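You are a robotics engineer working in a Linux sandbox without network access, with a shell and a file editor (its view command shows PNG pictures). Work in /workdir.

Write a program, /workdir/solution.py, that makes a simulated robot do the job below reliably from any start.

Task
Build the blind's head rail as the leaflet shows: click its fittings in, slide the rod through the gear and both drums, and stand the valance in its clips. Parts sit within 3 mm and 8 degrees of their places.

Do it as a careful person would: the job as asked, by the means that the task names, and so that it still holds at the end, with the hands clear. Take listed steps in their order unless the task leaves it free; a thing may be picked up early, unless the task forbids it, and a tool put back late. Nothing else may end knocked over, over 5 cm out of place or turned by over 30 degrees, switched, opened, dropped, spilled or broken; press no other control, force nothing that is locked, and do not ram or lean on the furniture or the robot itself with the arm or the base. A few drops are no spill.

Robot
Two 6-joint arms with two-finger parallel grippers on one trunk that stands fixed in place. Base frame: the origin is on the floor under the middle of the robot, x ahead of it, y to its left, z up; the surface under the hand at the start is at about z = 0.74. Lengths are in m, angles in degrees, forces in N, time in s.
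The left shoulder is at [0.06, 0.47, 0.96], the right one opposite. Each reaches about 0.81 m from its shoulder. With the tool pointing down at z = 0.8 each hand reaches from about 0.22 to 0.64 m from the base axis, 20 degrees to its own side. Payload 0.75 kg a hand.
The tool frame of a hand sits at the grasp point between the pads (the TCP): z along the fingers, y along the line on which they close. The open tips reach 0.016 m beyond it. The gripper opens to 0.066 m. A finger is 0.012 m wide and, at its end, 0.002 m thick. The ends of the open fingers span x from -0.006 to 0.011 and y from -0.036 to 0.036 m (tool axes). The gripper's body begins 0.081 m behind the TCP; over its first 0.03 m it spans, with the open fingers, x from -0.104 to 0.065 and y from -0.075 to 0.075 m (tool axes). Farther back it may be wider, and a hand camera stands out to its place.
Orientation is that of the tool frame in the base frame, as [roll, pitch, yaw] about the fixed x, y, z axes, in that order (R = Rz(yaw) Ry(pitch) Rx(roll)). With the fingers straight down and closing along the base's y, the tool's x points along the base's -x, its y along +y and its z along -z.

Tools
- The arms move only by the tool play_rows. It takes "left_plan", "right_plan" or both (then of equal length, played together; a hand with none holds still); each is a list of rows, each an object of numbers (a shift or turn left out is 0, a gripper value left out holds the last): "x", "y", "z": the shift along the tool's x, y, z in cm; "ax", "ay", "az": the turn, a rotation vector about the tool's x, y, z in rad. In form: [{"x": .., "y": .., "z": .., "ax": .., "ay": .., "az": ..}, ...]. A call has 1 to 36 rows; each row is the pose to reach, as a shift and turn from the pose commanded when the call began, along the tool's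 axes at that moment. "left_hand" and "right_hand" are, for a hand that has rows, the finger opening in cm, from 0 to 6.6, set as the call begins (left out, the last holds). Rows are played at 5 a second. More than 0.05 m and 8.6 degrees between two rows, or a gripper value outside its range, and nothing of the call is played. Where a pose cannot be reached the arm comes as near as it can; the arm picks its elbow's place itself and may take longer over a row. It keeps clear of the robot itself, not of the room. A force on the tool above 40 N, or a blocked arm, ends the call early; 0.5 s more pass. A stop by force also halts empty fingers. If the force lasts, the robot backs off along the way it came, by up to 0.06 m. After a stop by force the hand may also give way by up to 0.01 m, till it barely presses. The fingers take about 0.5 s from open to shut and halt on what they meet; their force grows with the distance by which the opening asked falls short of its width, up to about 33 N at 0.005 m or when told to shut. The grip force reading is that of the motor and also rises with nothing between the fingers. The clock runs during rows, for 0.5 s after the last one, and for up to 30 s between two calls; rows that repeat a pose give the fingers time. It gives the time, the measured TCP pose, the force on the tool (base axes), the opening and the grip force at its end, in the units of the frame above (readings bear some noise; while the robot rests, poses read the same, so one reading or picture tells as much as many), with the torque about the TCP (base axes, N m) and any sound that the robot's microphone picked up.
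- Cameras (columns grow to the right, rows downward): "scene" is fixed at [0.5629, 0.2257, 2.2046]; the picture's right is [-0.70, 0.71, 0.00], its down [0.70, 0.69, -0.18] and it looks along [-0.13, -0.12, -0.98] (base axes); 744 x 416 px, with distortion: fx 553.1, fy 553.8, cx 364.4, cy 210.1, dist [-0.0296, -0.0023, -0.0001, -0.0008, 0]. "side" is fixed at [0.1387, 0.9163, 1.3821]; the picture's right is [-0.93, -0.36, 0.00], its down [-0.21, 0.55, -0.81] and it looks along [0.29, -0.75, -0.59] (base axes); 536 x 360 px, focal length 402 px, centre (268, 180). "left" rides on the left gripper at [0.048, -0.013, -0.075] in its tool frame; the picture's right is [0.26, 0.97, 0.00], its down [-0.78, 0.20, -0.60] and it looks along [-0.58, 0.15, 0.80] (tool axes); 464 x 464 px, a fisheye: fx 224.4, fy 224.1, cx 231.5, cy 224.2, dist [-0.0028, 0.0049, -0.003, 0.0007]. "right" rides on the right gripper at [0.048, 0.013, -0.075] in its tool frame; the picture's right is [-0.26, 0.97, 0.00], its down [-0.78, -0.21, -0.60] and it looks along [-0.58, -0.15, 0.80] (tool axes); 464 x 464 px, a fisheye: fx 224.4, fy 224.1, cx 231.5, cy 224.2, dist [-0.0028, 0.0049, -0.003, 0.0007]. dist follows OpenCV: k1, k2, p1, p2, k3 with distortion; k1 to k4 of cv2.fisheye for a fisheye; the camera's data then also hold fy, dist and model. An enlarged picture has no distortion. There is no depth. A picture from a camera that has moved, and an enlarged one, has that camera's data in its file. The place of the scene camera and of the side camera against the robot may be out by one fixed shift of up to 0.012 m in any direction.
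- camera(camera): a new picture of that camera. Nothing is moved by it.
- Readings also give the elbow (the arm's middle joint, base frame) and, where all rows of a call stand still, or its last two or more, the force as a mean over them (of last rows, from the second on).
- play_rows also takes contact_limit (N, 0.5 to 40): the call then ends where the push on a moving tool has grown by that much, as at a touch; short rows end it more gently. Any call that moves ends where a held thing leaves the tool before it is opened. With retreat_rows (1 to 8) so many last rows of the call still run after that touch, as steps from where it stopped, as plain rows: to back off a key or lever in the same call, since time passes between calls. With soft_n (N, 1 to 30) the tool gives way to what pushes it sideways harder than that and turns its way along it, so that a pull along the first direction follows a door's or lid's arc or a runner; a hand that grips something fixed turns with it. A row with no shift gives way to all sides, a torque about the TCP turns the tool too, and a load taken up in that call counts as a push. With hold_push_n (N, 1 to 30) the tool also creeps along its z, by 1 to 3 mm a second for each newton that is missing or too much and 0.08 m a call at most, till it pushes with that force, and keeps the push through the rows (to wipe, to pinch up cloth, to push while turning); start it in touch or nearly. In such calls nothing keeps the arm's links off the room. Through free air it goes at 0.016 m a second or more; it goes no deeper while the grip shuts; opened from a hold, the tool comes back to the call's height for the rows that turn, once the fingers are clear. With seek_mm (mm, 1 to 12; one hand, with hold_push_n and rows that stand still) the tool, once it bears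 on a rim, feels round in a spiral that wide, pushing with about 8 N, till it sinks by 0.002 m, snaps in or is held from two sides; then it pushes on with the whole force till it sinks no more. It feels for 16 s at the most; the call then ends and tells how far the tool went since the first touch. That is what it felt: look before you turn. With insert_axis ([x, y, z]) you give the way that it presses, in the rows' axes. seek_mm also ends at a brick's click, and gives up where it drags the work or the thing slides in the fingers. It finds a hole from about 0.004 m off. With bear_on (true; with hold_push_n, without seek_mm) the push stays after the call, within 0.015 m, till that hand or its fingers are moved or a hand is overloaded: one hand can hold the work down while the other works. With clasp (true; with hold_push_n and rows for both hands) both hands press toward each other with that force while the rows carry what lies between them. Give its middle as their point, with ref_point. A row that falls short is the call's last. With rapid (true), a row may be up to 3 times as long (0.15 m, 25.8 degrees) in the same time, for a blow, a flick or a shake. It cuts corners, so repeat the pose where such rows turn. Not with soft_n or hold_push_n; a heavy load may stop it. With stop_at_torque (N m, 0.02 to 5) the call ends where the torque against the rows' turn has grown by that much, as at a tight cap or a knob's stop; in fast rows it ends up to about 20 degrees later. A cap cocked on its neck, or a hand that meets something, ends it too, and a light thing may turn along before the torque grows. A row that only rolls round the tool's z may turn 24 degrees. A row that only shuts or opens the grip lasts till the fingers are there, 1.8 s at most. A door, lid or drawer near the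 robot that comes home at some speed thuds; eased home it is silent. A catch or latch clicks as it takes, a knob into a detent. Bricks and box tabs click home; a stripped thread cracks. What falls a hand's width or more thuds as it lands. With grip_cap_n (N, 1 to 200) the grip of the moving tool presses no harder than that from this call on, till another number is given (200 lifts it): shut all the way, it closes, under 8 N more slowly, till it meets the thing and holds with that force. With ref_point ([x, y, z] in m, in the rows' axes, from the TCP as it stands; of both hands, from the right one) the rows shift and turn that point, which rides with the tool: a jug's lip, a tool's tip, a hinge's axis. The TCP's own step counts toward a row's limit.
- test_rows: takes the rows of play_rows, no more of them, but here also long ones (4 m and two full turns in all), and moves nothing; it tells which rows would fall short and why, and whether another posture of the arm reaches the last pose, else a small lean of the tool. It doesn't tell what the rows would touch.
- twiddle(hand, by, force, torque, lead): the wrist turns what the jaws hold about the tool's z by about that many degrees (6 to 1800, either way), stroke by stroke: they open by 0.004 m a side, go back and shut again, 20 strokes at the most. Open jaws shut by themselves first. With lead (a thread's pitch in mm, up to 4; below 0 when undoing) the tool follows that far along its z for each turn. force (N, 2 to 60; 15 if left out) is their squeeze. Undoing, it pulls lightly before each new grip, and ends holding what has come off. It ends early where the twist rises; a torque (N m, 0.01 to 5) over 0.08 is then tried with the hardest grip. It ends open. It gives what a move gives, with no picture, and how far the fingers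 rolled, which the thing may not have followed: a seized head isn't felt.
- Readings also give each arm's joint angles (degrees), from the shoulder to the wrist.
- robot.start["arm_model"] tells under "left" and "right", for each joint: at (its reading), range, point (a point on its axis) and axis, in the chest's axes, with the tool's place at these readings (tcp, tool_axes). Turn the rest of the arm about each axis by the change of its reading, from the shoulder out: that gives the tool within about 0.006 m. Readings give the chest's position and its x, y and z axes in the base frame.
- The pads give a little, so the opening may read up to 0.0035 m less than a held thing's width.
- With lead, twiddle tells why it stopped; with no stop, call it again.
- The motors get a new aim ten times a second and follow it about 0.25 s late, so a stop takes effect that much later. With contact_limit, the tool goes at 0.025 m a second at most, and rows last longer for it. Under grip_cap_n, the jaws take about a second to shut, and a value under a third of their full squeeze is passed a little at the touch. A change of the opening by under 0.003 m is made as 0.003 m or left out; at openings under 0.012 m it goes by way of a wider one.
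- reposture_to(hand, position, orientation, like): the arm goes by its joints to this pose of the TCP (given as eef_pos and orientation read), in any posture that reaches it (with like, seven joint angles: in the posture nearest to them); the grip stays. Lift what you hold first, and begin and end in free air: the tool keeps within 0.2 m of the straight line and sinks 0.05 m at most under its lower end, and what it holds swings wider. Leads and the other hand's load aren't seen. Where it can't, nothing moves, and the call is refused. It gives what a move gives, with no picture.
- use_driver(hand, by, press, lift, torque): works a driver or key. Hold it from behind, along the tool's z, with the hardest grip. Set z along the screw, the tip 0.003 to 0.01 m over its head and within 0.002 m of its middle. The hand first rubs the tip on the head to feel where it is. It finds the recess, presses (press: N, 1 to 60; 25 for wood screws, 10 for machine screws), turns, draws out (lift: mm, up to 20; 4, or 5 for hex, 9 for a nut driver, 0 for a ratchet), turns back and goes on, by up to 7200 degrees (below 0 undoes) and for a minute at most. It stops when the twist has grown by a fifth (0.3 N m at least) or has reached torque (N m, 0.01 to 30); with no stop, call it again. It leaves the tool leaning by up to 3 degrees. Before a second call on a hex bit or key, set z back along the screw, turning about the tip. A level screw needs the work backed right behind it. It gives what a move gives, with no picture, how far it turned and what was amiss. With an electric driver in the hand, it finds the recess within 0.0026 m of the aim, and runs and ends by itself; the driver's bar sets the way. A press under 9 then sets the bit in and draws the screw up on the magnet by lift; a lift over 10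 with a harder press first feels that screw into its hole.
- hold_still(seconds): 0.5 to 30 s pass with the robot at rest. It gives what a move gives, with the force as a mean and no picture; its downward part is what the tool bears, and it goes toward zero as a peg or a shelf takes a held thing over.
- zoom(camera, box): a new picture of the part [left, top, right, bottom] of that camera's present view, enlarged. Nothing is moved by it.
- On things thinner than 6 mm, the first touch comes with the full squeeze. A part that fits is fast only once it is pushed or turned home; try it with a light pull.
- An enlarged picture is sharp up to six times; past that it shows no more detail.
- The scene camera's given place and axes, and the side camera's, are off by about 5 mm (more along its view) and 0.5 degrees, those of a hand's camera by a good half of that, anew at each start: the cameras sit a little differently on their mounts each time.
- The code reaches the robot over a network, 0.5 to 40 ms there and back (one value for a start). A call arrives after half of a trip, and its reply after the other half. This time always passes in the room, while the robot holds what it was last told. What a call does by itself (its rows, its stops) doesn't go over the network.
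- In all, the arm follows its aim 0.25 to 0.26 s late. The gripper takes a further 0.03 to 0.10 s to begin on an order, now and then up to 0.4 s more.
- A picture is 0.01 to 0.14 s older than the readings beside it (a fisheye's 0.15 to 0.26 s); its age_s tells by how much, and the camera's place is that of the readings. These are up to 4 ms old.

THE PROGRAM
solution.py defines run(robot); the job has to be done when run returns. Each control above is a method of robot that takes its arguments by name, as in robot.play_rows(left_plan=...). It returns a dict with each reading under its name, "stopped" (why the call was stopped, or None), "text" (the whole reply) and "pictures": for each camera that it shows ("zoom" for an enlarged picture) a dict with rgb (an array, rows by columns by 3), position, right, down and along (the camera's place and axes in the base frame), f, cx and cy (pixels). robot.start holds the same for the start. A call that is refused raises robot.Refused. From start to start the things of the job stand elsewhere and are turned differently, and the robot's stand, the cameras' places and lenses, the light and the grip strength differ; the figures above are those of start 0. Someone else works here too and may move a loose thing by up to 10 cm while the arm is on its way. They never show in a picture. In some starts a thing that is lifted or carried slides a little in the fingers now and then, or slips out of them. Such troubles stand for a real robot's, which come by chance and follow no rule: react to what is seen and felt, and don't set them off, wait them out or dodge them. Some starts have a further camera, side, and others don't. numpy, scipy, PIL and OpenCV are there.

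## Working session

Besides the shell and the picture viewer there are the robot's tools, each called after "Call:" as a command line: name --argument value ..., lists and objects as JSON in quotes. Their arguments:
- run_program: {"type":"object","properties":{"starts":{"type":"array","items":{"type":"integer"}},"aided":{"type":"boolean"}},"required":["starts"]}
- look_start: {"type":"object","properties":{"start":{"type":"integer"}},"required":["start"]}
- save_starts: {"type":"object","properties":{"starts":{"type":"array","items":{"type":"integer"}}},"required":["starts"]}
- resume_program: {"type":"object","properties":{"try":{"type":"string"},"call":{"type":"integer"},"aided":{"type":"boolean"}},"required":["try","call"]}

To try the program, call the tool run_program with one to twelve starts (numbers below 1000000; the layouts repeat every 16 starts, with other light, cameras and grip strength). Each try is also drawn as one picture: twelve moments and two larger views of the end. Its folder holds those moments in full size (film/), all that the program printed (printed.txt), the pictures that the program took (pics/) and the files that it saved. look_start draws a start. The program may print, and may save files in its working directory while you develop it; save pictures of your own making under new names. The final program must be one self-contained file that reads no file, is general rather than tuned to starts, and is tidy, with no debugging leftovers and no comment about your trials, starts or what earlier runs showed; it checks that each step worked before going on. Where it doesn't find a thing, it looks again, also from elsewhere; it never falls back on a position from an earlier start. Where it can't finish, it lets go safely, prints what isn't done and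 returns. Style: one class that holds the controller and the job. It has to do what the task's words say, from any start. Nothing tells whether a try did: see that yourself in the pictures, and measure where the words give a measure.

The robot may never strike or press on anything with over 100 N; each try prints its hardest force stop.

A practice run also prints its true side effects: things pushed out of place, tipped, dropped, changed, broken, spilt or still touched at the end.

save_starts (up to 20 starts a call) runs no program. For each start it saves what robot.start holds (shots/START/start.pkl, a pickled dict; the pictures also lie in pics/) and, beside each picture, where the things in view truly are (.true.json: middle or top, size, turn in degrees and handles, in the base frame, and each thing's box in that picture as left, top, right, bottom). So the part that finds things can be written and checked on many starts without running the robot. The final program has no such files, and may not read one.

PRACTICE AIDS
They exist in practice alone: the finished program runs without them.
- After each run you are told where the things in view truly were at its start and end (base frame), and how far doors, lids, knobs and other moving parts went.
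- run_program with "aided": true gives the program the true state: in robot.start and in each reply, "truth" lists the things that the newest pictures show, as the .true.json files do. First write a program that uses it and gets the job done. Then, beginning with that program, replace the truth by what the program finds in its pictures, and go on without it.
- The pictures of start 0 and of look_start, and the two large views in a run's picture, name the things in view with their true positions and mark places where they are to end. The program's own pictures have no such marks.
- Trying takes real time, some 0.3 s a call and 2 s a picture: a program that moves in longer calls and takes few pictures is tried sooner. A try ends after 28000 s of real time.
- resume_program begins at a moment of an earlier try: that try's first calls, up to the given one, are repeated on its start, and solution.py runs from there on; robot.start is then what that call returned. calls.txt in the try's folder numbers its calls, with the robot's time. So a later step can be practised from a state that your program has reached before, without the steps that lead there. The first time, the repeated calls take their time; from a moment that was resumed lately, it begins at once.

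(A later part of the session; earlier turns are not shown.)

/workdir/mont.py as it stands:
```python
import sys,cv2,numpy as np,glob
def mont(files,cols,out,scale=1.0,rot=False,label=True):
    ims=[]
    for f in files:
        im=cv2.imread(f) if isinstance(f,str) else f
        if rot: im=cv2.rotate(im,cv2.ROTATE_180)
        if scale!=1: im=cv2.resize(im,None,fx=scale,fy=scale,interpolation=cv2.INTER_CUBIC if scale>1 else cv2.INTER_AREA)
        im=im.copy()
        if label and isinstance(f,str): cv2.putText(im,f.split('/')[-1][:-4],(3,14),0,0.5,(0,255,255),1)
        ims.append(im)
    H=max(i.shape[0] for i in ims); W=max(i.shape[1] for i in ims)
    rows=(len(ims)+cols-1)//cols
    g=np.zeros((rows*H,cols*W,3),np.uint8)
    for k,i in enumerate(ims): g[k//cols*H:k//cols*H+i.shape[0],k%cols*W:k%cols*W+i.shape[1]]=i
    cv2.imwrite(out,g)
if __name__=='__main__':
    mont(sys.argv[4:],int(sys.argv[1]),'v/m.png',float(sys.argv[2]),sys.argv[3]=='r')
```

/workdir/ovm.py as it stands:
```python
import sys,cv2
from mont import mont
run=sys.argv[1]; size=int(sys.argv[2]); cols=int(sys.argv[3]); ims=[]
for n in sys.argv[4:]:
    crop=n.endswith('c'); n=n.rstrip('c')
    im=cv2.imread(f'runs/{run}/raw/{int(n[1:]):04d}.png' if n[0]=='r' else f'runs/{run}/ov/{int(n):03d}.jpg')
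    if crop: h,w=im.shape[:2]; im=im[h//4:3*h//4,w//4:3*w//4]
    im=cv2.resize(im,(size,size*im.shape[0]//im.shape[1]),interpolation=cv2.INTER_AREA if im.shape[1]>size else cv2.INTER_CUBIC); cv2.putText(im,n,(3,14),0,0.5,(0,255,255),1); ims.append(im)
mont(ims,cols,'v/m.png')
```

Call:
run_program --starts '[56,57,58,59,60,61,62,63,64,65,66,70]' --aided true

```text
start 56: the program ran to its end; ended at 1416 s after 675 calls; force stops 0; side effects: none; picture: runs/039_start56/film.png
truly, at the start (base frame, m): head rail middle [0.463, 0.103, 0.761], turned -90.0 degrees; ladder drum middle [0.444, 0.382, 0.753], turned -131.0 degrees; ladder drum middle [0.412, 0.485, 0.753], turned 130.0 degrees; tilt rod middle [0.567, 0.121, 0.759], turned -80.0 degrees; valance middle [0.61, 0.129, 0.772], turned -80.0 degrees; tilt gear middle [0.312, 0.611, 0.753], turned -89.0 degrees; cord lock middle [0.49, -0.298, 0.756], turned 83.0 degrees; drum cradle middle [0.525, 0.405, 0.757], turned 169.0 degrees; drum cover middle [0.634, -0.209, 0.75], turned 102.0 degrees; end plate middle [0.392, -0.07, 0.745], turned 6.0 degrees; drum cradle middle [0.331, 0.463, 0.757], turned 17.0 degrees; drum cover middle [0.431, -0.203, 0.75], turned 72.0 degrees; end plate middle [0.276, -0.299, 0.745], turned 165.0 degrees; valance clip middle [0.26, 0.19, 0.748], turned -176.0 degrees; valance clip middle [0.384, 0.188, 0.754], turned 18.0 degrees; valance clip middle [0.269, 0.285, 0.748], turned 123.0 degrees
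truly, at the end (base frame, m): head rail middle [0.461, 0.074, 0.761], turned -90.0 degrees; ladder drum middle [0.461, -0.027, 0.764], turned -90.0 degrees; ladder drum middle [0.46, 0.173, 0.764], turned -90.0 degrees; tilt rod middle [0.46, 0.098, 0.763], turned -90.0 degrees; valance middle [0.426, 0.073, 0.772], turned -90.0 degrees; tilt gear middle [0.46, 0.246, 0.76], turned 90.0 degrees; cord lock middle [0.462, -0.094, 0.759], turned 90.0 degrees; drum cradle middle [0.46, 0.174, 0.761], turned -90.0 degrees; drum cover middle [0.462, -0.026, 0.782], turned 91.0 degrees; end plate middle [0.46, 0.287, 0.762], turned 90.0 degrees; drum cradle middle [0.462, -0.026, 0.761], turned 90.0 degrees; drum cover middle [0.46, 0.174, 0.782], turned 90.0 degrees; end plate middle [0.462, -0.138, 0.762], turned -89.0 degrees; valance clip middle [0.429, 0.074, 0.763], turned -90.0 degrees; valance clip middle [0.43, -0.064, 0.763], turned -89.0 degrees; valance clip middle [0.428, 0.212, 0.763], turned -90.0 degrees
While fitting the left drum cover: the drum cover has slipped from the fingers.
While fitting the right valance clip: the right arm was stopped: out of reach.

start 57: the program ran to its end; ended at 1414 s after 550 calls; force stops 0; side effects: none; picture: runs/039_start57/film.png
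truly, at the start (base frame, m): head rail middle [0.42, 0.11, 0.761], turned -90.0 degrees; ladder drum middle [0.217, 0.189, 0.753], turned -3.0 degrees; ladder drum middle [0.347, 0.081, 0.753], turned 128.0 degrees; tilt rod middle [0.497, 0.158, 0.759], turned -89.0 degrees; valance middle [0.54, 0.158, 0.772], turned -89.0 degrees; tilt gear middle [0.276, 0.386, 0.753], turned 0.0 degrees; cord lock middle [0.302, -0.23, 0.756], turned -47.0 degrees; drum cradle middle [0.389, 0.41, 0.757], turned 128.0 degrees; drum cover middle [0.31, -0.02, 0.75], turned 84.0 degrees; end plate middle [0.456, -0.314, 0.745], turned 157.0 degrees; drum cradle middle [0.572, 0.424, 0.757], turned -93.0 degrees; drum cover middle [0.438, -0.202, 0.75], turned -175.0 degrees; end plate middle [0.499, -0.135, 0.745], turned 8.0 degrees; valance clip middle [0.316, 0.28, 0.752], turned -15.0 degrees; valance clip middle [0.217, -0.025, 0.748], turned 172.0 degrees; valance clip middle [0.332, -0.113, 0.748], turned -150.0 degrees
truly, at the end (base frame, m): head rail middle [0.419, 0.111, 0.761], turned -89.0 degrees; ladder drum middle [0.421, 0.011, 0.764], turned 91.0 degrees; ladder drum middle [0.417, 0.212, 0.764], turned -90.0 degrees; tilt rod middle [0.497, 0.158, 0.759], turned -89.0 degrees; valance middle [0.54, 0.158, 0.772], turned -89.0 degrees; tilt gear middle [0.417, 0.283, 0.76], turned 91.0 degrees; cord lock middle [0.422, -0.057, 0.759], turned 90.0 degrees; drum cradle middle [0.421, 0.011, 0.761], turned -89.0 degrees; drum cover middle [0.376, -0.029, 0.758], turned 91.0 degrees; end plate middle [0.456, -0.314, 0.745], turned 157.0 degrees; drum cradle middle [0.418, 0.211, 0.761], turned -90.0 degrees; drum cover middle [0.418, 0.211, 0.782], turned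 91.0 degrees; end plate middle [0.499, -0.135, 0.745], turned 8.0 degrees; valance clip middle [0.316, 0.28, 0.752], turned -15.0 degrees; valance clip middle [0.217, -0.025, 0.748], turned 172.0 degrees; valance clip middle [0.332, -0.113, 0.748], turned -150.0 degrees
While fitting the left drum cover: the drum cover has slipped from the fingers.
While fitting the right drum cover: no way was found to bring the right drum cover to its place.
While fitting the right drum cover: no way was found to bring the right drum cover to its place.
While fitting the right drum cover: no way was found to bring the right drum cover to its place.
While fitting the right drum cover: no way was found to bring the right drum cover to its place.
While fitting the right drum cover: no way was found to bring the right drum cover to its place.
While fitting the right drum cover: no way was found to bring the right drum cover to its place.
While fitting the right drum cover: no way was found to bring the right drum cover to its place.
While fitting the right drum cover: no way was found to bring the right drum cover to its place.
While fitting the right drum cover: no way was found to bring the right drum cover to its place.
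While fitting the right drum cover: no way was found to bring the right drum cover to its place.
While fitting the right drum cover: no way was found to bring the right drum cover to its place.
While fitting the right drum cover: no way was found to bring the right drum cover to its place.

start 58: the program ran to its end; ended at 1905 s after 933 calls; force stops 0; side effects: none; picture: runs/039_start58/film.png
truly, at the start (base frame, m): head rail middle [0.532, 0.064, 0.761], turned -91.0 degrees; ladder drum middle [0.338, 0.43, 0.753], turned -56.0 degrees; ladder drum middle [0.462, 0.119, 0.753], turned 122.0 degrees; tilt rod middle [0.592, 0.11, 0.759], turned -90.0 degrees; valance middle [0.635, 0.11, 0.772], turned -90.0 degrees; tilt gear middle [0.507, 0.631, 0.753], turned 46.0 degrees; cord lock middle [0.425, -0.017, 0.756], turned -142.0 degrees; drum cradle middle [0.408, 0.377, 0.757], turned -22.0 degrees; drum cover middle [0.427, -0.179, 0.75], turned 18.0 degrees; end plate middle [0.339, -0.235, 0.745], turned -136.0 degrees; drum cradle middle [0.508, 0.415, 0.757], turned 117.0 degrees; drum cover middle [0.648, -0.185, 0.75], turned 170.0 degrees; end plate middle [0.344, -0.112, 0.745], turned 37.0 degrees; valance clip middle [0.687, 0.195, 0.748], turned -71.0 degrees; valance clip middle [0.324, 0.221, 0.748], turned 131.0 degrees; valance clip middle [0.317, 0.177, 0.748], turned -125.0 degrees
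truly, at the end (base frame, m): head rail middle [0.528, 0.022, 0.761], turned -91.0 degrees; ladder drum middle [0.526, -0.079, 0.764], turned 88.0 degrees; ladder drum middle [0.53, 0.121, 0.764], turned 88.0 degrees; tilt rod middle [0.529, 0.046, 0.763], turned -92.0 degrees; valance middle [0.493, 0.022, 0.772], turned -91.0 degrees; tilt gear middle [0.533, 0.194, 0.76], turned 89.0 degrees; cord lock middle [0.524, -0.146, 0.759], turned 89.0 degrees; drum cradle middle [0.531, 0.122, 0.761], turned 89.0 degrees; drum cover middle [0.531, 0.122, 0.782], turned 88.0 degrees; end plate middle [0.534, 0.234, 0.762], turned -92.0 degrees; drum cradle middle [0.526, -0.078, 0.761], turned -92.0 degrees; drum cover middle [0.526, -0.078, 0.782], turned -91.0 degrees; end plate middle [0.523, -0.191, 0.762], turned 89.0 degrees; valance clip middle [0.493, -0.116, 0.763], turned -91.0 degrees; valance clip middle [0.5, 0.16, 0.763], turned -92.0 degrees; valance clip middle [0.496, 0.022, 0.763], turned -91.0 degrees
While fitting the left drum cover: the drum cover has slipped from the fingers.
While fitting the right end plate: it does not click this way up.

start 59: the program ran to its end; ended at 2023 s after 886 calls; force stops 0; side effects: none; picture: runs/039_start59/film.png
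truly, at the start (base frame, m): head rail middle [0.52, 0.06, 0.761], turned -90.0 degrees; ladder drum middle [0.44, 0.339, 0.753], turned 110.0 degrees; ladder drum middle [0.446, 0.086, 0.753], turned 101.0 degrees; tilt rod middle [0.593, 0.115, 0.759], turned -90.0 degrees; valance middle [0.636, 0.115, 0.772], turned -90.0 degrees; tilt gear middle [0.496, 0.436, 0.753], turned -78.0 degrees; cord lock middle [0.464, -0.285, 0.756], turned 4.0 degrees; drum cradle middle [0.376, 0.33, 0.757], turned 99.0 degrees; drum cover middle [0.321, -0.085, 0.75], turned 2.0 degrees; end plate middle [0.304, 0.097, 0.745], turned 103.0 degrees; drum cradle middle [0.405, 0.557, 0.757], turned -79.0 degrees; drum cover middle [0.416, -0.109, 0.75], turned 84.0 degrees; end plate middle [0.389, -0.261, 0.745], turned -139.0 degrees; valance clip middle [0.389, -0.162, 0.748], turned -96.0 degrees; valance clip middle [0.451, 0.255, 0.748], turned 149.0 degrees; valance clip middle [0.309, 0.03, 0.748], turned -144.0 degrees
truly, at the end (base frame, m): head rail middle [0.51, 0.032, 0.761], turned -90.0 degrees; ladder drum middle [0.51, 0.131, 0.764], turned 90.0 degrees; ladder drum middle [0.509, -0.069, 0.764], turned 90.0 degrees; tilt rod middle [0.51, 0.056, 0.763], turned -90.0 degrees; valance middle [0.475, 0.031, 0.772], turned -90.0 degrees; tilt gear middle [0.51, 0.204, 0.76], turned -90.0 degrees; cord lock middle [0.51, -0.136, 0.759], turned -91.0 degrees; drum cradle middle [0.51, -0.068, 0.761], turned -90.0 degrees; drum cover middle [0.51, -0.068, 0.782], turned 89.0 degrees; end plate middle [0.51, -0.18, 0.762], turned 90.0 degrees; drum cradle middle [0.51, 0.132, 0.761], turned 90.0 degrees; drum cover middle [0.51, 0.132, 0.782], turned -90.0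 degrees; end plate middle [0.51, 0.245, 0.762], turned 90.0 degrees; valance clip middle [0.477, 0.17, 0.763], turned -90.0 degrees; valance clip middle [0.478, -0.106, 0.763], turned -89.0 degrees; valance clip middle [0.478, 0.032, 0.763], turned -89.0 degrees
While fitting the left drum cover: the drum cover has slipped from the fingers.
While fitting the left end plate: it does not click this way up.

start 60: the program ran to its end; ended at 1733 s after 1126 calls; force stops 0; side effects: none; picture: runs/039_start60/film.png
truly, at the start (base frame, m): head rail middle [0.47, 0.16, 0.761], turned -90.0 degrees; ladder drum middle [0.265, 0.219, 0.753], turned 76.0 degrees; ladder drum middle [0.343, 0.387, 0.757], turned 104.0 degrees; tilt rod middle [0.554, 0.206, 0.759], turned -80.0 degrees; valance middle [0.597, 0.214, 0.772], turned -80.0 degrees; tilt gear middle [0.374, 0.496, 0.753], turned 97.0 degrees; cord lock middle [0.303, 0.018, 0.756], turned -82.0 degrees; drum cradle middle [0.442, 0.577, 0.757], turned 76.0 degrees; drum cover middle [0.38, -0.04, 0.75], turned 94.0 degrees; end plate middle [0.554, -0.086, 0.745], turned -126.0 degrees; drum cradle middle [0.458, 0.491, 0.757], turned 120.0 degrees; drum cover middle [0.521, -0.165, 0.75], turned -74.0 degrees; end plate middle [0.39, -0.142, 0.745], turned -131.0 degrees; valance clip middle [0.469, 0.423, 0.748], turned -113.0 degrees; valance clip middle [0.379, 0.075, 0.748], turned -107.0 degrees; valance clip middle [0.302, -0.152, 0.748], turned -74.0 degrees
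truly, at the end (base frame, m): head rail middle [0.44, 0.138, 0.761], turned -85.0 degrees; ladder drum middle [0.265, 0.219, 0.753], turned 76.0 degrees; ladder drum middle [0.343, 0.387, 0.757], turned 104.0 degrees; tilt rod middle [0.554, 0.206, 0.759], turned -80.0 degrees; valance middle [0.597, 0.214, 0.772], turned -80.0 degrees; tilt gear middle [0.426, 0.309, 0.76], turned 94.0 degrees; cord lock middle [0.303, 0.018, 0.756], turned -82.0 degrees; drum cradle middle [0.442, 0.577, 0.757], turned 76.0 degrees; drum cover middle [0.38, -0.04, 0.75], turned 94.0 degrees; end plate middle [0.554, -0.086, 0.745], turned -126.0 degrees; drum cradle middle [0.458, 0.491, 0.757], turned 120.0 degrees; drum cover middle [0.521, -0.165, 0.75], turned -74.0 degrees; end plate middle [0.39, -0.142, 0.745], turned -131.0 degrees; valance clip middle [0.469, 0.423, 0.748], turned -113.0 degrees; valance clip middle [0.379, 0.075, 0.748], turned -107.0 degrees; valance clip middle [0.302, -0.152, 0.748], turned -74.0 degrees
While fitting the tilt gear: the tilt gear does not go in.
While fitting the tilt gear: the left arm was stopped: stopped in row 7 (left hand): the held thing left the tool; the commanded pose is now the measured one.
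While fitting the tilt gear: the tilt gear is nowhere to be seen.
While fitting the tilt gear: the tilt gear is nowhere to be seen.
While fitting the tilt gear: the tilt gear is nowhere to be seen.
While fitting the tilt gear: the tilt gear is nowhere to be seen.
While fitting the tilt gear: the tilt gear is nowhere to be seen.
While fitting the tilt gear: the tilt gear is nowhere to be seen.
While fitting the tilt gear: the tilt gear is nowhere to be seen.
While fitting the tilt gear: the tilt gear is nowhere to be seen.
While fitting the tilt gear: the tilt gear is nowhere to be seen.
While fitting the tilt gear: the tilt gear is nowhere to be seen.

start 61: the program ran to its end; ended at 1951 s after 905 calls; force stops 0; side effects: none; picture: runs/039_start61/film.png
truly, at the start (base frame, m): head rail middle [0.481, 0.202, 0.761], turned -90.0 degrees; ladder drum middle [0.48, 0.46, 0.753], turned 168.0 degrees; ladder drum middle [0.358, -0.089, 0.753], turned -74.0 degrees; tilt rod middle [0.549, 0.157, 0.759], turned -91.0 degrees; valance middle [0.592, 0.156, 0.772], turned -91.0 degrees; tilt gear middle [0.373, 0.591, 0.753], turned -147.0 degrees; cord lock middle [0.468, -0.114, 0.756], turned 127.0 degrees; drum cradle middle [0.368, 0.45, 0.757], turned -37.0 degrees; drum cover middle [0.412, -0.218, 0.75], turned -33.0 degrees; end plate middle [0.294, -0.161, 0.745], turned 156.0 degrees; drum cradle middle [0.554, 0.439, 0.757], turned -94.0 degrees; drum cover middle [0.258, 0.321, 0.75], turned -9.0 degrees; end plate middle [0.266, -0.01, 0.745], turned -99.0 degrees; valance clip middle [0.416, 0.32, 0.748], turned -155.0 degrees; valance clip middle [0.374, 0.152, 0.752], turned -4.0 degrees; valance clip middle [0.338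, 0.013, 0.748], turned -51.0 degrees
truly, at the end (base frame, m): head rail middle [0.478, 0.157, 0.761], turned -90.0 degrees; ladder drum middle [0.479, 0.256, 0.764], turned 89.0 degrees; ladder drum middle [0.478, 0.056, 0.764], turned 90.0 degrees; tilt rod middle [0.479, 0.181, 0.763], turned -90.0 degrees; valance middle [0.442, 0.158, 0.772], turned -90.0 degrees; tilt gear middle [0.479, 0.329, 0.76], turned 89.0 degrees; cord lock middle [0.477, -0.011, 0.759], turned 90.0 degrees; drum cradle middle [0.477, 0.057, 0.761], turned 89.0 degrees; drum cover middle [0.479, 0.257, 0.782], turned 89.0 degrees; end plate middle [0.479, 0.37, 0.762], turned 90.0 degrees; drum cradle middle [0.479, 0.257, 0.761], turned -91.0 degrees; drum cover middle [0.477, 0.057, 0.782], turned 90.0 degrees; end plate middle [0.477, -0.055, 0.762], turned -91.0 degrees; valance clip middle [0.447, 0.295, 0.763], turned -91.0 degrees; valance clip middle [0.445, 0.019, 0.763], turned -90.0 degrees; valance clip middle [0.446, 0.157, 0.763], turned -90.0 degrees
While fitting the left drum cover: the left arm was stopped: out of reach.
While fitting the left drum cover: the drum cover has slipped from the fingers.
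While fitting the tilt rod: the tilt rod does not go all the way in.
While fitting the right end plate: it does not click this way up.

start 62: the program ran to its end; ended at 1524 s after 719 calls; force stops 0; side effects: none; picture: runs/039_start62/film.png
truly, at the start (base frame, m): head rail middle [0.42, 0.11, 0.761], turned -90.0 degrees; ladder drum middle [0.516, 0.386, 0.753], turned 114.0 degrees; ladder drum middle [0.215, 0.399, 0.753], turned -115.0 degrees; tilt rod middle [0.501, 0.128, 0.759], turned -96.0 degrees; valance middle [0.544, 0.123, 0.772], turned -96.0 degrees; tilt gear middle [0.297, 0.513, 0.753], turned 85.0 degrees; cord lock middle [0.583, -0.172, 0.756], turned -78.0 degrees; drum cradle middle [0.285, 0.424, 0.757], turned -67.0 degrees; drum cover middle [0.436, -0.269, 0.75], turned -78.0 degrees; end plate middle [0.505, -0.324, 0.745], turned -153.0 degrees; drum cradle middle [0.391, 0.378, 0.757], turned 19.0 degrees; drum cover middle [0.293, -0.307, 0.75], turned -166.0 degrees; end plate middle [0.283, -0.199, 0.745], turned -172.0 degrees; valance clip middle [0.214, 0.3, 0.748], turned -133.0 degrees; valance clip middle [0.359, 0.089, 0.748], turned -64.0 degrees; valance clip middle [0.31, -0.136, 0.748], turned 65.0 degrees
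truly, at the end (base frame, m): head rail middle [0.419, 0.111, 0.761], turned -90.0 degrees; ladder drum middle [0.418, 0.21, 0.764], turned 90.0 degrees; ladder drum middle [0.419, 0.01, 0.764], turned 90.0 degrees; tilt rod middle [0.419, 0.135, 0.763], turned -90.0 degrees; valance middle [0.383, 0.11, 0.772], turned -90.0 degrees; tilt gear middle [0.418, 0.283, 0.76], turned 90.0 degrees; cord lock middle [0.42, -0.057, 0.759], turned -90.0 degrees; drum cradle middle [0.419, 0.011, 0.761], turned 90.0 degrees; drum cover middle [0.419, 0.011, 0.782], turned 90.0 degrees; end plate middle [0.42, -0.101, 0.762], turned -89.0 degrees; drum cradle middle [0.419, 0.211, 0.761], turned 90.0 degrees; drum cover middle [0.419, 0.211, 0.782], turned 90.0 degrees; end plate middle [0.418, 0.324, 0.762], turned 91.0 degrees; valance clip middle [0.387, -0.027, 0.763], turned -91.0 degrees; valance clip middle [0.387, 0.111, 0.763], turned -90.0 degrees; valance clip middle [0.386, 0.249, 0.763], turned -90.0 degrees
While fitting the left ladder drum: the fingers missed the ladder drum.
While fitting the left drum cover: the drum cover has slipped from the fingers.
While fitting the valance: the valance is not in its place.

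start 63: the program ran to its end; ended at 1841 s after 825 calls; force stops 0; side effects: none; picture: runs/039_start63/film.png
truly, at the start (base frame, m): head rail middle [0.425, 0.131, 0.761], turned -90.0 degrees; ladder drum middle [0.278, 0.01, 0.753], turned -136.0 degrees; ladder drum middle [0.205, 0.35, 0.753], turned -94.0 degrees; tilt rod middle [0.505, 0.243, 0.759], turned -84.0 degrees; valance middle [0.548, 0.248, 0.772], turned -84.0 degrees; tilt gear middle [0.262, 0.453, 0.753], turned 147.0 degrees; cord lock middle [0.33, -0.036, 0.756], turned -103.0 degrees; drum cradle middle [0.241, 0.583, 0.757], turned 118.0 degrees; drum cover middle [0.245, -0.118, 0.75], turned 102.0 degrees; end plate middle [0.34, -0.125, 0.745], turned 166.0 degrees; drum cradle middle [0.372, 0.676, 0.757], turned 81.0 degrees; drum cover middle [0.563, -0.266, 0.75], turned 53.0 degrees; end plate middle [0.321, -0.207, 0.745], turned -78.0 degrees; valance clip middle [0.443, 0.522, 0.748], turned 127.0 degrees; valance clip middle [0.354, 0.349, 0.748], turned -103.0 degrees; valance clip middle [0.356, 0.231, 0.748], turned 10.0 degrees
truly, at the end (base frame, m): head rail middle [0.426, 0.121, 0.761], turned -91.0 degrees; ladder drum middle [0.428, 0.22, 0.764], turned 89.0 degrees; ladder drum middle [0.424, 0.02, 0.764], turned -91.0 degrees; tilt rod middle [0.426, 0.145, 0.763], turned -91.0 degrees; valance middle [0.39, 0.121, 0.772], turned -91.0 degrees; tilt gear middle [0.43, 0.293, 0.76], turned 89.0 degrees; cord lock middle [0.422, -0.047, 0.759], turned -92.0 degrees; drum cradle middle [0.424, 0.021, 0.761], turned -91.0 degrees; drum cover middle [0.424, 0.021, 0.782], turned -91.0 degrees; end plate middle [0.43, 0.334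, 0.762], turned 89.0 degrees; drum cradle middle [0.428, 0.221, 0.761], turned 89.0 degrees; drum cover middle [0.428, 0.221, 0.782], turned 90.0 degrees; end plate middle [0.421, -0.091, 0.762], turned -91.0 degrees; valance clip middle [0.397, 0.26, 0.763], turned -92.0 degrees; valance clip middle [0.391, -0.016, 0.763], turned -91.0 degrees; valance clip middle [0.394, 0.122, 0.763], turned -91.0 degrees
While fitting the tilt gear: the fingers missed the tilt gear.
While fitting the left drum cover: the drum cover has slipped from the fingers.
While fitting the left end plate: it does not click this way up.
While fitting the left end plate: it does not click this way up.

start 64: the program ran to its end; ended at 2727 s after 1622 calls; force stops 0; side effects: hr cover1 on the floor; picture: runs/039_start64/film.png
truly, at the start (base frame, m): head rail middle [0.52, 0.11, 0.761], turned -90.0 degrees; ladder drum middle [0.374, -0.014, 0.753], turned 167.0 degrees; ladder drum middle [0.318, 0.22, 0.753], turned -87.0 degrees; tilt rod middle [0.59, 0.122, 0.759], turned -87.0 degrees; valance middle [0.633, 0.124, 0.772], turned -87.0 degrees; tilt gear middle [0.423, 0.43, 0.753], turned -68.0 degrees; cord lock middle [0.546, -0.302, 0.756], turned -121.0 degrees; drum cradle middle [0.508, 0.48, 0.757], turned 2.0 degrees; drum cover middle [0.388, -0.107, 0.75], turned -49.0 degrees; end plate middle [0.493, -0.199, 0.745], turned 130.0 degrees; drum cradle middle [0.412, 0.539, 0.757], turned -33.0 degrees; drum cover middle [0.406, -0.225, 0.75], turned 82.0 degrees; end plate middle [0.307, -0.063, 0.745], turned 61.0 degrees; valance clip middle [0.43, 0.279, 0.751], turned 1.0 degrees; valance clip middle [0.448, 0.006, 0.748], turned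 -170.0 degrees; valance clip middle [0.315, 0.088, 0.748], turned -75.0 degrees
truly, at the end (base frame, m): head rail middle [0.508, 0.085, 0.761], turned -90.0 degrees; ladder drum middle [0.509, -0.013, 0.764], turned -90.0 degrees; ladder drum middle [0.508, 0.184, 0.764], turned 91.0 degrees; tilt rod middle [0.59, 0.122, 0.759], turned -87.0 degrees; valance middle [0.633, 0.124, 0.772], turned -87.0 degrees; tilt gear middle [0.508, 0.257, 0.76], turned -89.0 degrees; cord lock middle [0.509, -0.083, 0.759], turned -91.0 degrees; drum cradle middle [0.508, 0.185, 0.761], turned -90.0 degrees; drum cover middle [0.508, 0.185, 0.782], turned -90.0 degrees; end plate middle [0.493, -0.199, 0.745], turned 130.0 degrees; drum cradle middle [0.509, -0.015, 0.761], turned -90.0 degrees; drum cover middle [0.165, -0.222, 0.01], turned -159.0 degrees; end plate middle [0.307, -0.063, 0.745], turned 61.0 degrees; valance clip middle [0.43, 0.279, 0.751], turned 1.0 degrees; valance clip middle [0.448, 0.006, 0.748], turned -170.0 degrees; valance clip middle [0.315, 0.088, 0.748], turned -75.0 degrees
While fitting the left drum cover: the drum cover has slipped from the fingers.
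While fitting the left drum cover: the drum cover is nowhere to be seen.
While fitting the left drum cover: the drum cover is nowhere to be seen.
While fitting the left drum cover: the drum cover is nowhere to be seen.
While fitting the left drum cover: the drum cover is nowhere to be seen.
While fitting the left drum cover: the drum cover is nowhere to be seen.
While fitting the left drum cover: the drum cover is nowhere to be seen.
While fitting the right drum cover: no way was found to bring the right drum cover to its place.
While fitting the right drum cover: no way was found to bring the right drum cover to its place.
While fitting the right drum cover: no way was found to bring the right drum cover to its place.
While fitting the right drum cover: no way was found to bring the right drum cover to its place.
While fitting the right drum cover: the drum cover is nowhere to be seen.
While fitting the right drum cover: no way was found to bring the right drum cover to its place.
While fitting the right drum cover: no way was found to bring the right drum cover to its place.
While fitting the right drum cover: no way was found to bring the right drum cover to its place.
While fitting the right drum cover: the drum cover is nowhere to be seen.
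While fitting the right drum cover: the drum cover is nowhere to be seen.
While fitting the right drum cover: the drum cover is nowhere to be seen.
While fitting the right drum cover: no way was found to bring the right drum cover to its place.

start 65: the program ran to its end; ended at 1553 s after 746 calls; force stops 0; side effects: none; picture: runs/039_start65/film.png
truly, at the start (base frame, m): head rail middle [0.432, 0.08, 0.761], turned -90.0 degrees; ladder drum middle [0.267, 0.5, 0.753], turned 69.0 degrees; ladder drum middle [0.345, -0.011, 0.753], turned 161.0 degrees; tilt rod middle [0.493, 0.119, 0.759], turned -90.0 degrees; valance middle [0.536, 0.119, 0.772], turned -90.0 degrees; tilt gear middle [0.341, 0.539, 0.753], turned 69.0 degrees; cord lock middle [0.265, -0.087, 0.756], turned -141.0 degrees; drum cradle middle [0.539, 0.409, 0.757], turned -53.0 degrees; drum cover middle [0.368, -0.186, 0.75], turned -90.0 degrees; end plate middle [0.277, -0.297, 0.745], turned 101.0 degrees; drum cradle middle [0.222, 0.652, 0.757], turned 105.0 degrees; drum cover middle [0.433, -0.207, 0.75], turned 106.0 degrees; end plate middle [0.583, -0.188, 0.745], turned 9.0 degrees; valance clip middle [0.21, 0.101, 0.748], turned -105.0 degrees; valance clip middle [0.568, -0.074, 0.748], turned 16.0 degrees; valance clip middle [0.243, 0.36, 0.748], turned 126.0 degrees
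truly, at the end (base frame, m): head rail middle [0.427, 0.084, 0.761], turned -90.0 degrees; ladder drum middle [0.425, -0.018, 0.764], turned 89.0 degrees; ladder drum middle [0.427, 0.182, 0.764], turned -90.0 degrees; tilt rod middle [0.426, 0.108, 0.763], turned -91.0 degrees; valance middle [0.391, 0.083, 0.772], turned -90.0 degrees; tilt gear middle [0.428, 0.256, 0.76], turned 89.0 degrees; cord lock middle [0.425, -0.084, 0.759], turned 89.0 degrees; drum cradle middle [0.427, 0.184, 0.761], turned -91.0 degrees; drum cover middle [0.426, -0.016, 0.782], turned 89.0 degrees; end plate middle [0.428, 0.296, 0.762], turned 90.0 degrees; drum cradle middle [0.426, -0.016, 0.761], turned -91.0 degrees; drum cover middle [0.427, 0.184, 0.782], turned -90.0 degrees; end plate middle [0.425, -0.129, 0.762], turned 90.0 degrees; valance clip middle [0.394, 0.084, 0.763], turned -90.0 degrees; valance clip middle [0.393, -0.054, 0.763], turned -91.0 degrees; valance clip middle [0.395, 0.222, 0.763], turned -91.0 degrees
While fitting the tilt gear: the tilt gear is not where it was.
While fitting the left drum cover: the drum cover has slipped from the fingers.
While fitting the right end plate: it does not click this way up.

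start 66: the program ran to its end; ended at 1953 s after 984 calls; force stops 0; side effects: none; picture: runs/039_start66/film.png
truly, at the start (base frame, m): head rail middle [0.518, 0.245, 0.761], turned -90.0 degrees; ladder drum middle [0.308, 0.348, 0.753], turned 124.0 degrees; ladder drum middle [0.301, 0.587, 0.753], turned 116.0 degrees; tilt rod middle [0.595, 0.229, 0.759], turned -89.0 degrees; valance middle [0.638, 0.23, 0.772], turned -89.0 degrees; tilt gear middle [0.659, 0.51, 0.753], turned 76.0 degrees; cord lock middle [0.466, -0.087, 0.756], turned -53.0 degrees; drum cradle middle [0.441, 0.692, 0.757], turned 148.0 degrees; drum cover middle [0.322, -0.144, 0.75], turned 132.0 degrees; end plate middle [0.642, -0.085, 0.745], turned 7.0 degrees; drum cradle middle [0.352, 0.687, 0.757], turned -159.0 degrees; drum cover middle [0.328, 0.029, 0.75], turned 22.0 degrees; end plate middle [0.358, 0.128, 0.745], turned 96.0 degrees; valance clip middle [0.329, 0.221, 0.748], turned 20.0 degrees; valance clip middle [0.423, 0.567, 0.748], turned -25.0 degrees; valance clip middle [0.448, 0.326, 0.751], turned -21.0 degrees
truly, at the end (base frame, m): head rail middle [0.513, 0.207, 0.761], turned -91.0 degrees; ladder drum middle [0.516, 0.305, 0.764], turned -91.0 degrees; ladder drum middle [0.511, 0.105, 0.764], turned -91.0 degrees; tilt rod middle [0.514, 0.231, 0.763], turned -91.0 degrees; valance middle [0.478, 0.207, 0.772], turned -91.0 degrees; tilt gear middle [0.517, 0.379, 0.76], turned -92.0 degrees; cord lock middle [0.509, 0.039, 0.759], turned 89.0 degrees; drum cradle middle [0.511, 0.107, 0.761], turned -91.0 degrees; drum cover middle [0.511, 0.107, 0.782], turned 88.0 degrees; end plate middle [0.508, -0.006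, 0.762], turned 89.0 degrees; drum cradle middle [0.516, 0.307, 0.761], turned 89.0 degrees; drum cover middle [0.516, 0.307, 0.782], turned 88.0 degrees; end plate middle [0.518, 0.419, 0.762], turned -92.0 degrees; valance clip middle [0.481, 0.207, 0.763], turned -91.0 degrees; valance clip middle [0.484, 0.345, 0.763], turned -91.0 degrees; valance clip middle [0.478, 0.07, 0.763], turned -91.0 degrees
While fitting the left drum cover: the drum cover has slipped from the fingers.
While fitting the tilt rod: the tilt rod catches at the gear.
While fitting the left end plate: it does not click this way up.
While fitting the right end plate: it does not click this way up.
While fitting the valance: the left arm was stopped: stopped in row 5 (left hand): the held thing left the tool; the commanded pose is now the measured one.
While fitting the valance: the valance is not in its place.

start 70: the program ran to its end; ended at 1839 s after 848 calls; force stops 0; side effects: none; picture: runs/039_start70/film.png
truly, at the start (base frame, m): head rail middle [0.52, 0.06, 0.761], turned -90.0 degrees; ladder drum middle [0.531, 0.522, 0.753], turned -159.0 degrees; ladder drum middle [0.45, 0.097, 0.753], turned -98.0 degrees; tilt rod middle [0.591, 0.134, 0.759], turned -92.0 degrees; valance middle [0.634, 0.132, 0.772], turned -92.0 degrees; tilt gear middle [0.405, 0.328, 0.753], turned -6.0 degrees; cord lock middle [0.537, -0.255, 0.756], turned 113.0 degrees; drum cradle middle [0.519, 0.594, 0.757], turned 94.0 degrees; drum cover middle [0.437, -0.215, 0.75], turned 115.0 degrees; end plate middle [0.444, -0.105, 0.745], turned 166.0 degrees; drum cradle middle [0.536, 0.361, 0.757], turned 179.0 degrees; drum cover middle [0.453, -0.036, 0.75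], turned -92.0 degrees; end plate middle [0.334, -0.108, 0.745], turned -19.0 degrees; valance clip middle [0.687, 0.107, 0.748], turned 14.0 degrees; valance clip middle [0.456, 0.21, 0.748], turned 77.0 degrees; valance clip middle [0.318, 0.187, 0.748], turned -155.0 degrees
truly, at the end (base frame, m): head rail middle [0.521, 0.02, 0.761], turned -89.0 degrees; ladder drum middle [0.519, 0.118, 0.764], turned 91.0 degrees; ladder drum middle [0.521, -0.082, 0.764], turned 91.0 degrees; tilt rod middle [0.52, 0.044, 0.763], turned -89.0 degrees; valance middle [0.485, 0.02, 0.772], turned -89.0 degrees; tilt gear middle [0.518, 0.192, 0.76], turned 91.0 degrees; cord lock middle [0.523, -0.148, 0.759], turned 91.0 degrees; drum cradle middle [0.522, -0.08, 0.761], turned 91.0 degrees; drum cover middle [0.522, -0.08, 0.782], turned -90.0 degrees; end plate middle [0.518, 0.232, 0.762], turned 91.0 degrees; drum cradle middle [0.519, 0.12, 0.761], turned -89.0 degrees; drum cover middle [0.519, 0.12, 0.782], turned -90.0 degrees; end plate middle [0.523, -0.193, 0.762], turned -89.0 degrees; valance clip middle [0.49, -0.119, 0.763], turned -89.0 degrees; valance clip middle [0.488, 0.019, 0.763], turned -89.0 degrees; valance clip middle [0.487, 0.157, 0.763], turned -90.0 degrees
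While fitting the left drum cover: the drum cover has slipped from the fingers.
```

```bash
cd /workdir; sed -n '/PICK gear/,/nowhere/p' runs/039_start60/log.txt | cut -c1-170 | head -120
```

```text
 138.7 c49 PICK gear left w46 o62 tw0 final0 cost2.9 [372.4 499.4 753. ] z [ 0.7 -6.  -7.9]
 150.1 c52   look13 gear55[ 0.2 -0.1  0. ] crad63[ 0.4 -0.4  0.1] crad62 clip66
 157.6 c57   sink 4 [-1.4 -0.2 22.4] -> [ 0.1  0.3 -0.3  0.4  0.1 -0.1] 0.55
 158.9 c58   fingers 0.0 -> 44.9
 161.8 c60   look14 gear52[ 0.  -0.4  0.4]
 161.8 c60   in hand [ 0.5  0.1 -0.3  0.5 -0.5  0.1]
 161.8 c60 PUT gear [370.  20. 740.]
 171.1 c63   SHIFT gear held [-0.8  0.   1.9 -0.1 -3.3  0. ]
 171.1 c63   look15 gear57[-0.  0.  0.] rail72[ 1.6 -0.6 -0.3] clip28 cove69
 175.5 c65   sink 1 [ 0.1 -0.7 10.3] -> [ 0.2 -0.9  2.  -0.2 -0.1 -0.1] 0.6
 176.8 c66   fingers 60.9 -> 60.7
 179.3 c67 PICK gear left w26 o42 tw0 final1 cost0.0 [370.   20.  756.8] z [-0.  -1.3 -9.9]
 185.4 c69   look16 gear65[ 0.1 -1.1 -0.8] rail68[-1.1 -0.2 -0.8] lock54 cove81
 189.7 c71   sink 1 [ 0.8 -0.2 27.8] -> [-0.3  0.5  1.2 -0.2  0.1 -0.2] 0.73
 191.0 c72   fingers 0.0 -> 25.1
 194.0 c74   look17 gear31[-0.1  2.1 -1.3]
 194.0 c74   in hand [-0.6  0.2  2.6  0.7 -6.6  0.6]
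 194.0 c74 INSERT gear on rail release41 z [-2.4  0.1 -9.7]
 199.5 c76   look18 rail73[-0.2  2.1 -0.6] gear28[-0.  0. -0.] boar80 crad60 crad67
 202.1 c78   look19 gear32[-0.1  0.1 -0.1] rail70[-0.1  0.1  0.8] rest60 clip73 rod92
 207.9 c82   sink 4 [-0.4  0.1 10.5] -> [-0.5 -0.4 -0.5  0.2  0.  -0.1] 0.73
 207.9 c82   offset [ 0.4 -0.5 30.5] [-0.   0.2 -0.1]
 209.6 c83   SOUND heard: snap
 209.6 c84   look20 gear29[-0. -0.  0.] rail64[-0.5  0.3  0.1] rest60 rod94
 212.7 c85   sink 1 [ 1.8 -0.3 18.6] -> [ 2.2 -0.2 18.2 -0.1 -0.5 -0.4] 0.73
 212.7 c85   offset [ 0.2  2.2 17.2] [ 0.5 -0.1 -0.4]
 214.6 c87   look21 gear31[-0.1  0.4 -0.8] rail34[ 2.1 -0.4 -0. ] rest62 rod87 clip72
 217.6 c89   sink 2 [-2.7  1.8  4.5] -> [-0.5  0.1 -1.   0.3 -0.  -0.1] 0.73
 217.6 c89   offset [-0.1 -0.5 30. ] [ 0.   0.3 -0.1]
 219.3 c91   look22 gear33[-0.1 -0.  -0.2] rail65[-0.2  0.1  0.2] rest59 rod94
 225.7 c95   sink 4 [ 1.6 -0.3 18.1] -> [ 1.8 -0.3 17.2 -0.3 -0.1 -0.1] 0.73
 225.7 c95   offset [ 0.3  1.8 16.2] [ 0.1 -0.3 -0.1]
 227.7 c97   SHIFT rail  [-4.2  0.   0.   0.   0.   0.8]
 227.7 c97   look23 gear32[-0.7  0.3 -0.6] rail40[-0.1  0.   0. ] rest61 rod90 clip73
 230.7 c99   sink 2 [5.5 2.3 3.5] -> [-1.   1.  -1.2  0.1  0.5 -0.1] 0.73
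 230.7 c99   offset [-1.  -0.9 29.8] [-0.5  0.1 -0.1]
 232.4 c101   SHIFT rail  [-1.7 -0.   0.  -0.   0.   0.5]
 232.4 c101   look24 gear40[-0.2 -0.  -0.1] rail63[-0.  -0.1  0. ] rest59
 238.4 c105   sink 4 [ 1.8  1.3 16.7] -> [ 1.2  0.3 15.9 -0.4  0.2 -0.1] 0.73
 238.4 c105   offset [ 1.   1.2 14.9] [-0.2 -0.4 -0.1]
 240.4 c107   look25 gear31[ 1.1 -0.   1.4] rail39[-0.5 -0.6 -0.3] rest57 rod83 boar83
 243.7 c109   sink 2 [-2.3  2.6  6.6] -> [-1.1  0.8 -1.4 -0.2  0.5 -0.1] 0.69
 243.7 c109   offset [-0.9 -1.  29.6] [-0.5 -0.1 -0.1]
 245.4 c111   look26 gear26[ 0.  0. -0.] rail31[-1.2  0.2 -0.1] rest59 boar94
 248.7 c112   sink 1 [-1.   0.1 18.4] -> [-0.1 -0.2 17.9 -0.2  0.3 -0.1] 0.69
 248.7 c112   offset [-1.  -0.1 16.9] [-0.3 -0.2 -0.1]
 250.6 c114   SHIFT rail  [-5.9 -0.6  0.  -0.   0.   0.8]
 250.6 c114   look27 gear26[ 0.  0. -0.] rail41[-0.1 -0.  -0.1] rest60 boar87 rod94
 255.8 c118   sink 4 [5.9 2.5 4.8] -> [ 0.5  0.7  0.4 -0.1  0.2  0. ] 0.69
 255.8 c118   offset [-0.6  0.5 31.4] [-0.2 -0.1  0. ]
 257.6 c120   look28 gear28[ 0.  0. -0.] rail64[-0.5  0.1 -0.4] boar95 rest47
 264.0 c124   sink 4 [-0.4  0.6 19. ] -> [ 0.1  0.4 18.4 -0.6  0.1 -0.1] 0.69
 264.0 c124   offset [-0.4  1.4 17.4] [-0.2 -0.6 -0.1]
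 265.9 c126   SHIFT rail  [-4.5 -1.3  0.   0.   0.   0.9]
 265.9 c126   look29 gear26[ 0.  0. -0.] rail40[0.1 0.  0.2] boar77 rest54
 268.8 c128   sink 2 [6.1 2.6 5.8] -> [-0.5  1.5  2.4  0.1  0.3  0.1] 0.69
 268.8 c128   offset [-1.5 -0.3 33.4] [-0.3  0.1  0.1]
 270.5 c130   look30 gear27[ 0.  0. -0.] rail41[0.3 0.3 0.2] boar79
 276.8 c134   sink 4 [ 0.3  0.4 18.7] -> [ 0.6  0.2 18.1 -0.6  0.3  0.1] 0.69
 276.8 c134   offset [-0.2 -0.6 17.1] [-0.3 -0.6  0.1]
 276.8 c134 TROUBLE the tilt gear does not go in
 279.1 c135 STOP stopped in row 7 (left hand): the held thing left the tool; the commanded pose is now the measured one
 279.8 c136 TROUBLE the tilt gear does not go in
 282.4 c138 INSPECT gear [428.6 319.3 740. ]
 285.1 c140   look31 rail24[-0.1 -0.2 -0.1] vala92[-0.2  0.  -0.2] rest76
 285.1 c142   -> False
 285.1 c142 SURVEY
 294.1 c151   lost ['gear']
 294.1 c151 INSPECT gear [460. 400. 740.]
 312.7 c153   look32 rail32[-1.6 -1.5  0.9] crad61[ 1.3 -1.1  0.8] crad68
 312.7 c155   -> False
 312.7 c155 INSPECT gear [460. 225. 740.]
 316.6 c157   look33 rail31[-1.6  0.4 -0.1] rest62[-1.   1.  -0.3] vala90
 316.6 c159   -> False
 316.6 c159 INSPECT gear [300. 400. 740.]
 321.3 c161   look34 boar75[ 1.1  0.7 -0.5] rail14[ 1.2  0.8 -0.5] vala75
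 321.3 c163   -> False
 321.3 c163 INSPECT gear [300. 225. 740.]
 325.1 c165   look35 rail46[-0.5  0.  -1.3] boar69[-0.1  0.1 -0.9] vala48
 325.1 c167   -> False
 325.1 c167 INSPECT gear [620. 400. 740.]
 329.9 c169   look36 rest68[-0.2 -0.3 -0.9] vala98[-0.2 -0.3 -0.9] rod51
 329.9 c171   -> False
 329.9 c171 INSPECT gear [620. 225. 740.]
 333.0 c173   look37 rail51[-0.8  0.2  0.8] vala95[-0.4  0.   0.7] rest65
 333.0 c175   -> False
 333.0 c175 INSPECT gear [460. 575. 740.]
 337.3 c177   look38 crad63[ 0.1 -0.4 -0.3] crad78[ 0.1 -0.5 -0.3] clip62
 337.3 c179   -> False
 337.3 c179 INSPECT gear [460.  50. 740.]
 343.2 c181   look39 rail45[ 0.3 -0.8  0.2] vala87[ 0.4 -0.5  0.5] lock67
 343.2 c183   -> False
 343.2 c183 INSPECT gear [300. 575. 740.]
 349.4 c185   look40 crad61[1.  0.1 0.2] clip50[0.9 0.1 0. ] rail45
 349.4 c187   -> False
 349.4 c187 INSPECT gear [300.  50. 740.]
 356.6 c189   look41 rail43[-0.3  0.1 -0.3] boar67[-0.3 -0.  -0.3] lock44
 356.6 c191   -> False
 356.6 c191 INSPECT gear [620. 575. 740.]
 362.9 c193   look42 vala67[-0.7 -0.1 -0. ]
 362.9 c195   -> False
 362.9 c195 INSPECT gear [620.  50. 740.]
 367.6 c197   look43 rail38[-0.6 -0.1  1.1] rest61[-0.3 -0.4  1.2] vala92
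 367.6 c199   -> False
 367.6 c199 INSPECT gear [ 460. -125.  740.]
 386.6 c204   look44 rail41[-0.2 -2.2 -0.5] vala73[-0.2 -2.  -0.6] cove69
 386.6 c206   -> False
 386.6 c206 INSPECT gear [ 300. -125.  740.]
 390.4 c208   look45 rail41[-0.9 -2.9 -1.4] vala61[-0.8 -2.9 -1.9] rest49
 390.4 c210   -> False
 390.4 c210 INSPECT gear [ 620. -125.  740.]
 393.9 c212   look46 rail58[ 2.   1.7 -0. ] cove69[ 2.7  2.7 -0.2] plat62
 393.9 c214   -> False
 393.9 c214 INSPECT gear [ 460. -300.  740.]
 398.1 c216   look47 rail61[ 0.  -0.1 -0.7] plat76[-0.3  0.3 -0.4]
 398.1 c218   -> False
 398.1 c218 INSPECT gear [ 300. -300.  740.]
 401.6 c220   look48 rail51[0.1 0.7 0.5] cove66[0.4 1.  0.6] vala56
 401.6 c222   -> False
 401.6 c222 INSPECT gear [ 620. -300.  740.]
```

```bash
cd /workdir && python3 ovm.py 039_start60 420 4 16 17 18 19 20 21 22 23 && awk '/^--- (72|73|77|82|83|84|85) /,/^left_elbow/' runs/039_start60/calls.log | grep -E "^---|grip_width|finger_force|heard|contact_force|stopped" | head -50
```

```text
--- 72 play_rows
left_contact_force: [-4.6, 5.5, 1.5]
left_grip_width: 0.0251
left_finger_force: 33.4
--- 73 play_rows
left_contact_force: [2.0, -2.7, -2.0]
left_grip_width: 0.0248
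left_finger_force: 33.0
--- 77 play_rows
left_contact_force: [-0.4, 0.0, -0.4]
left_grip_width: 0.0248
left_finger_force: 33.2
--- 82 play_rows
left_contact_force: [1.6, -1.3, -1.4]
left_grip_width: 0.0248
left_finger_force: 32.6
--- 83 play_rows
left_contact_force: [-4.6, 1.4, 9.8]
left_grip_width: 0.0248
left_finger_force: 32.8
--- 84 zoom
--- 85 play_rows
left_contact_force: [-12.7, 3.9, 23.1]
left_grip_width: 0.0248
left_finger_force: 32.7
```

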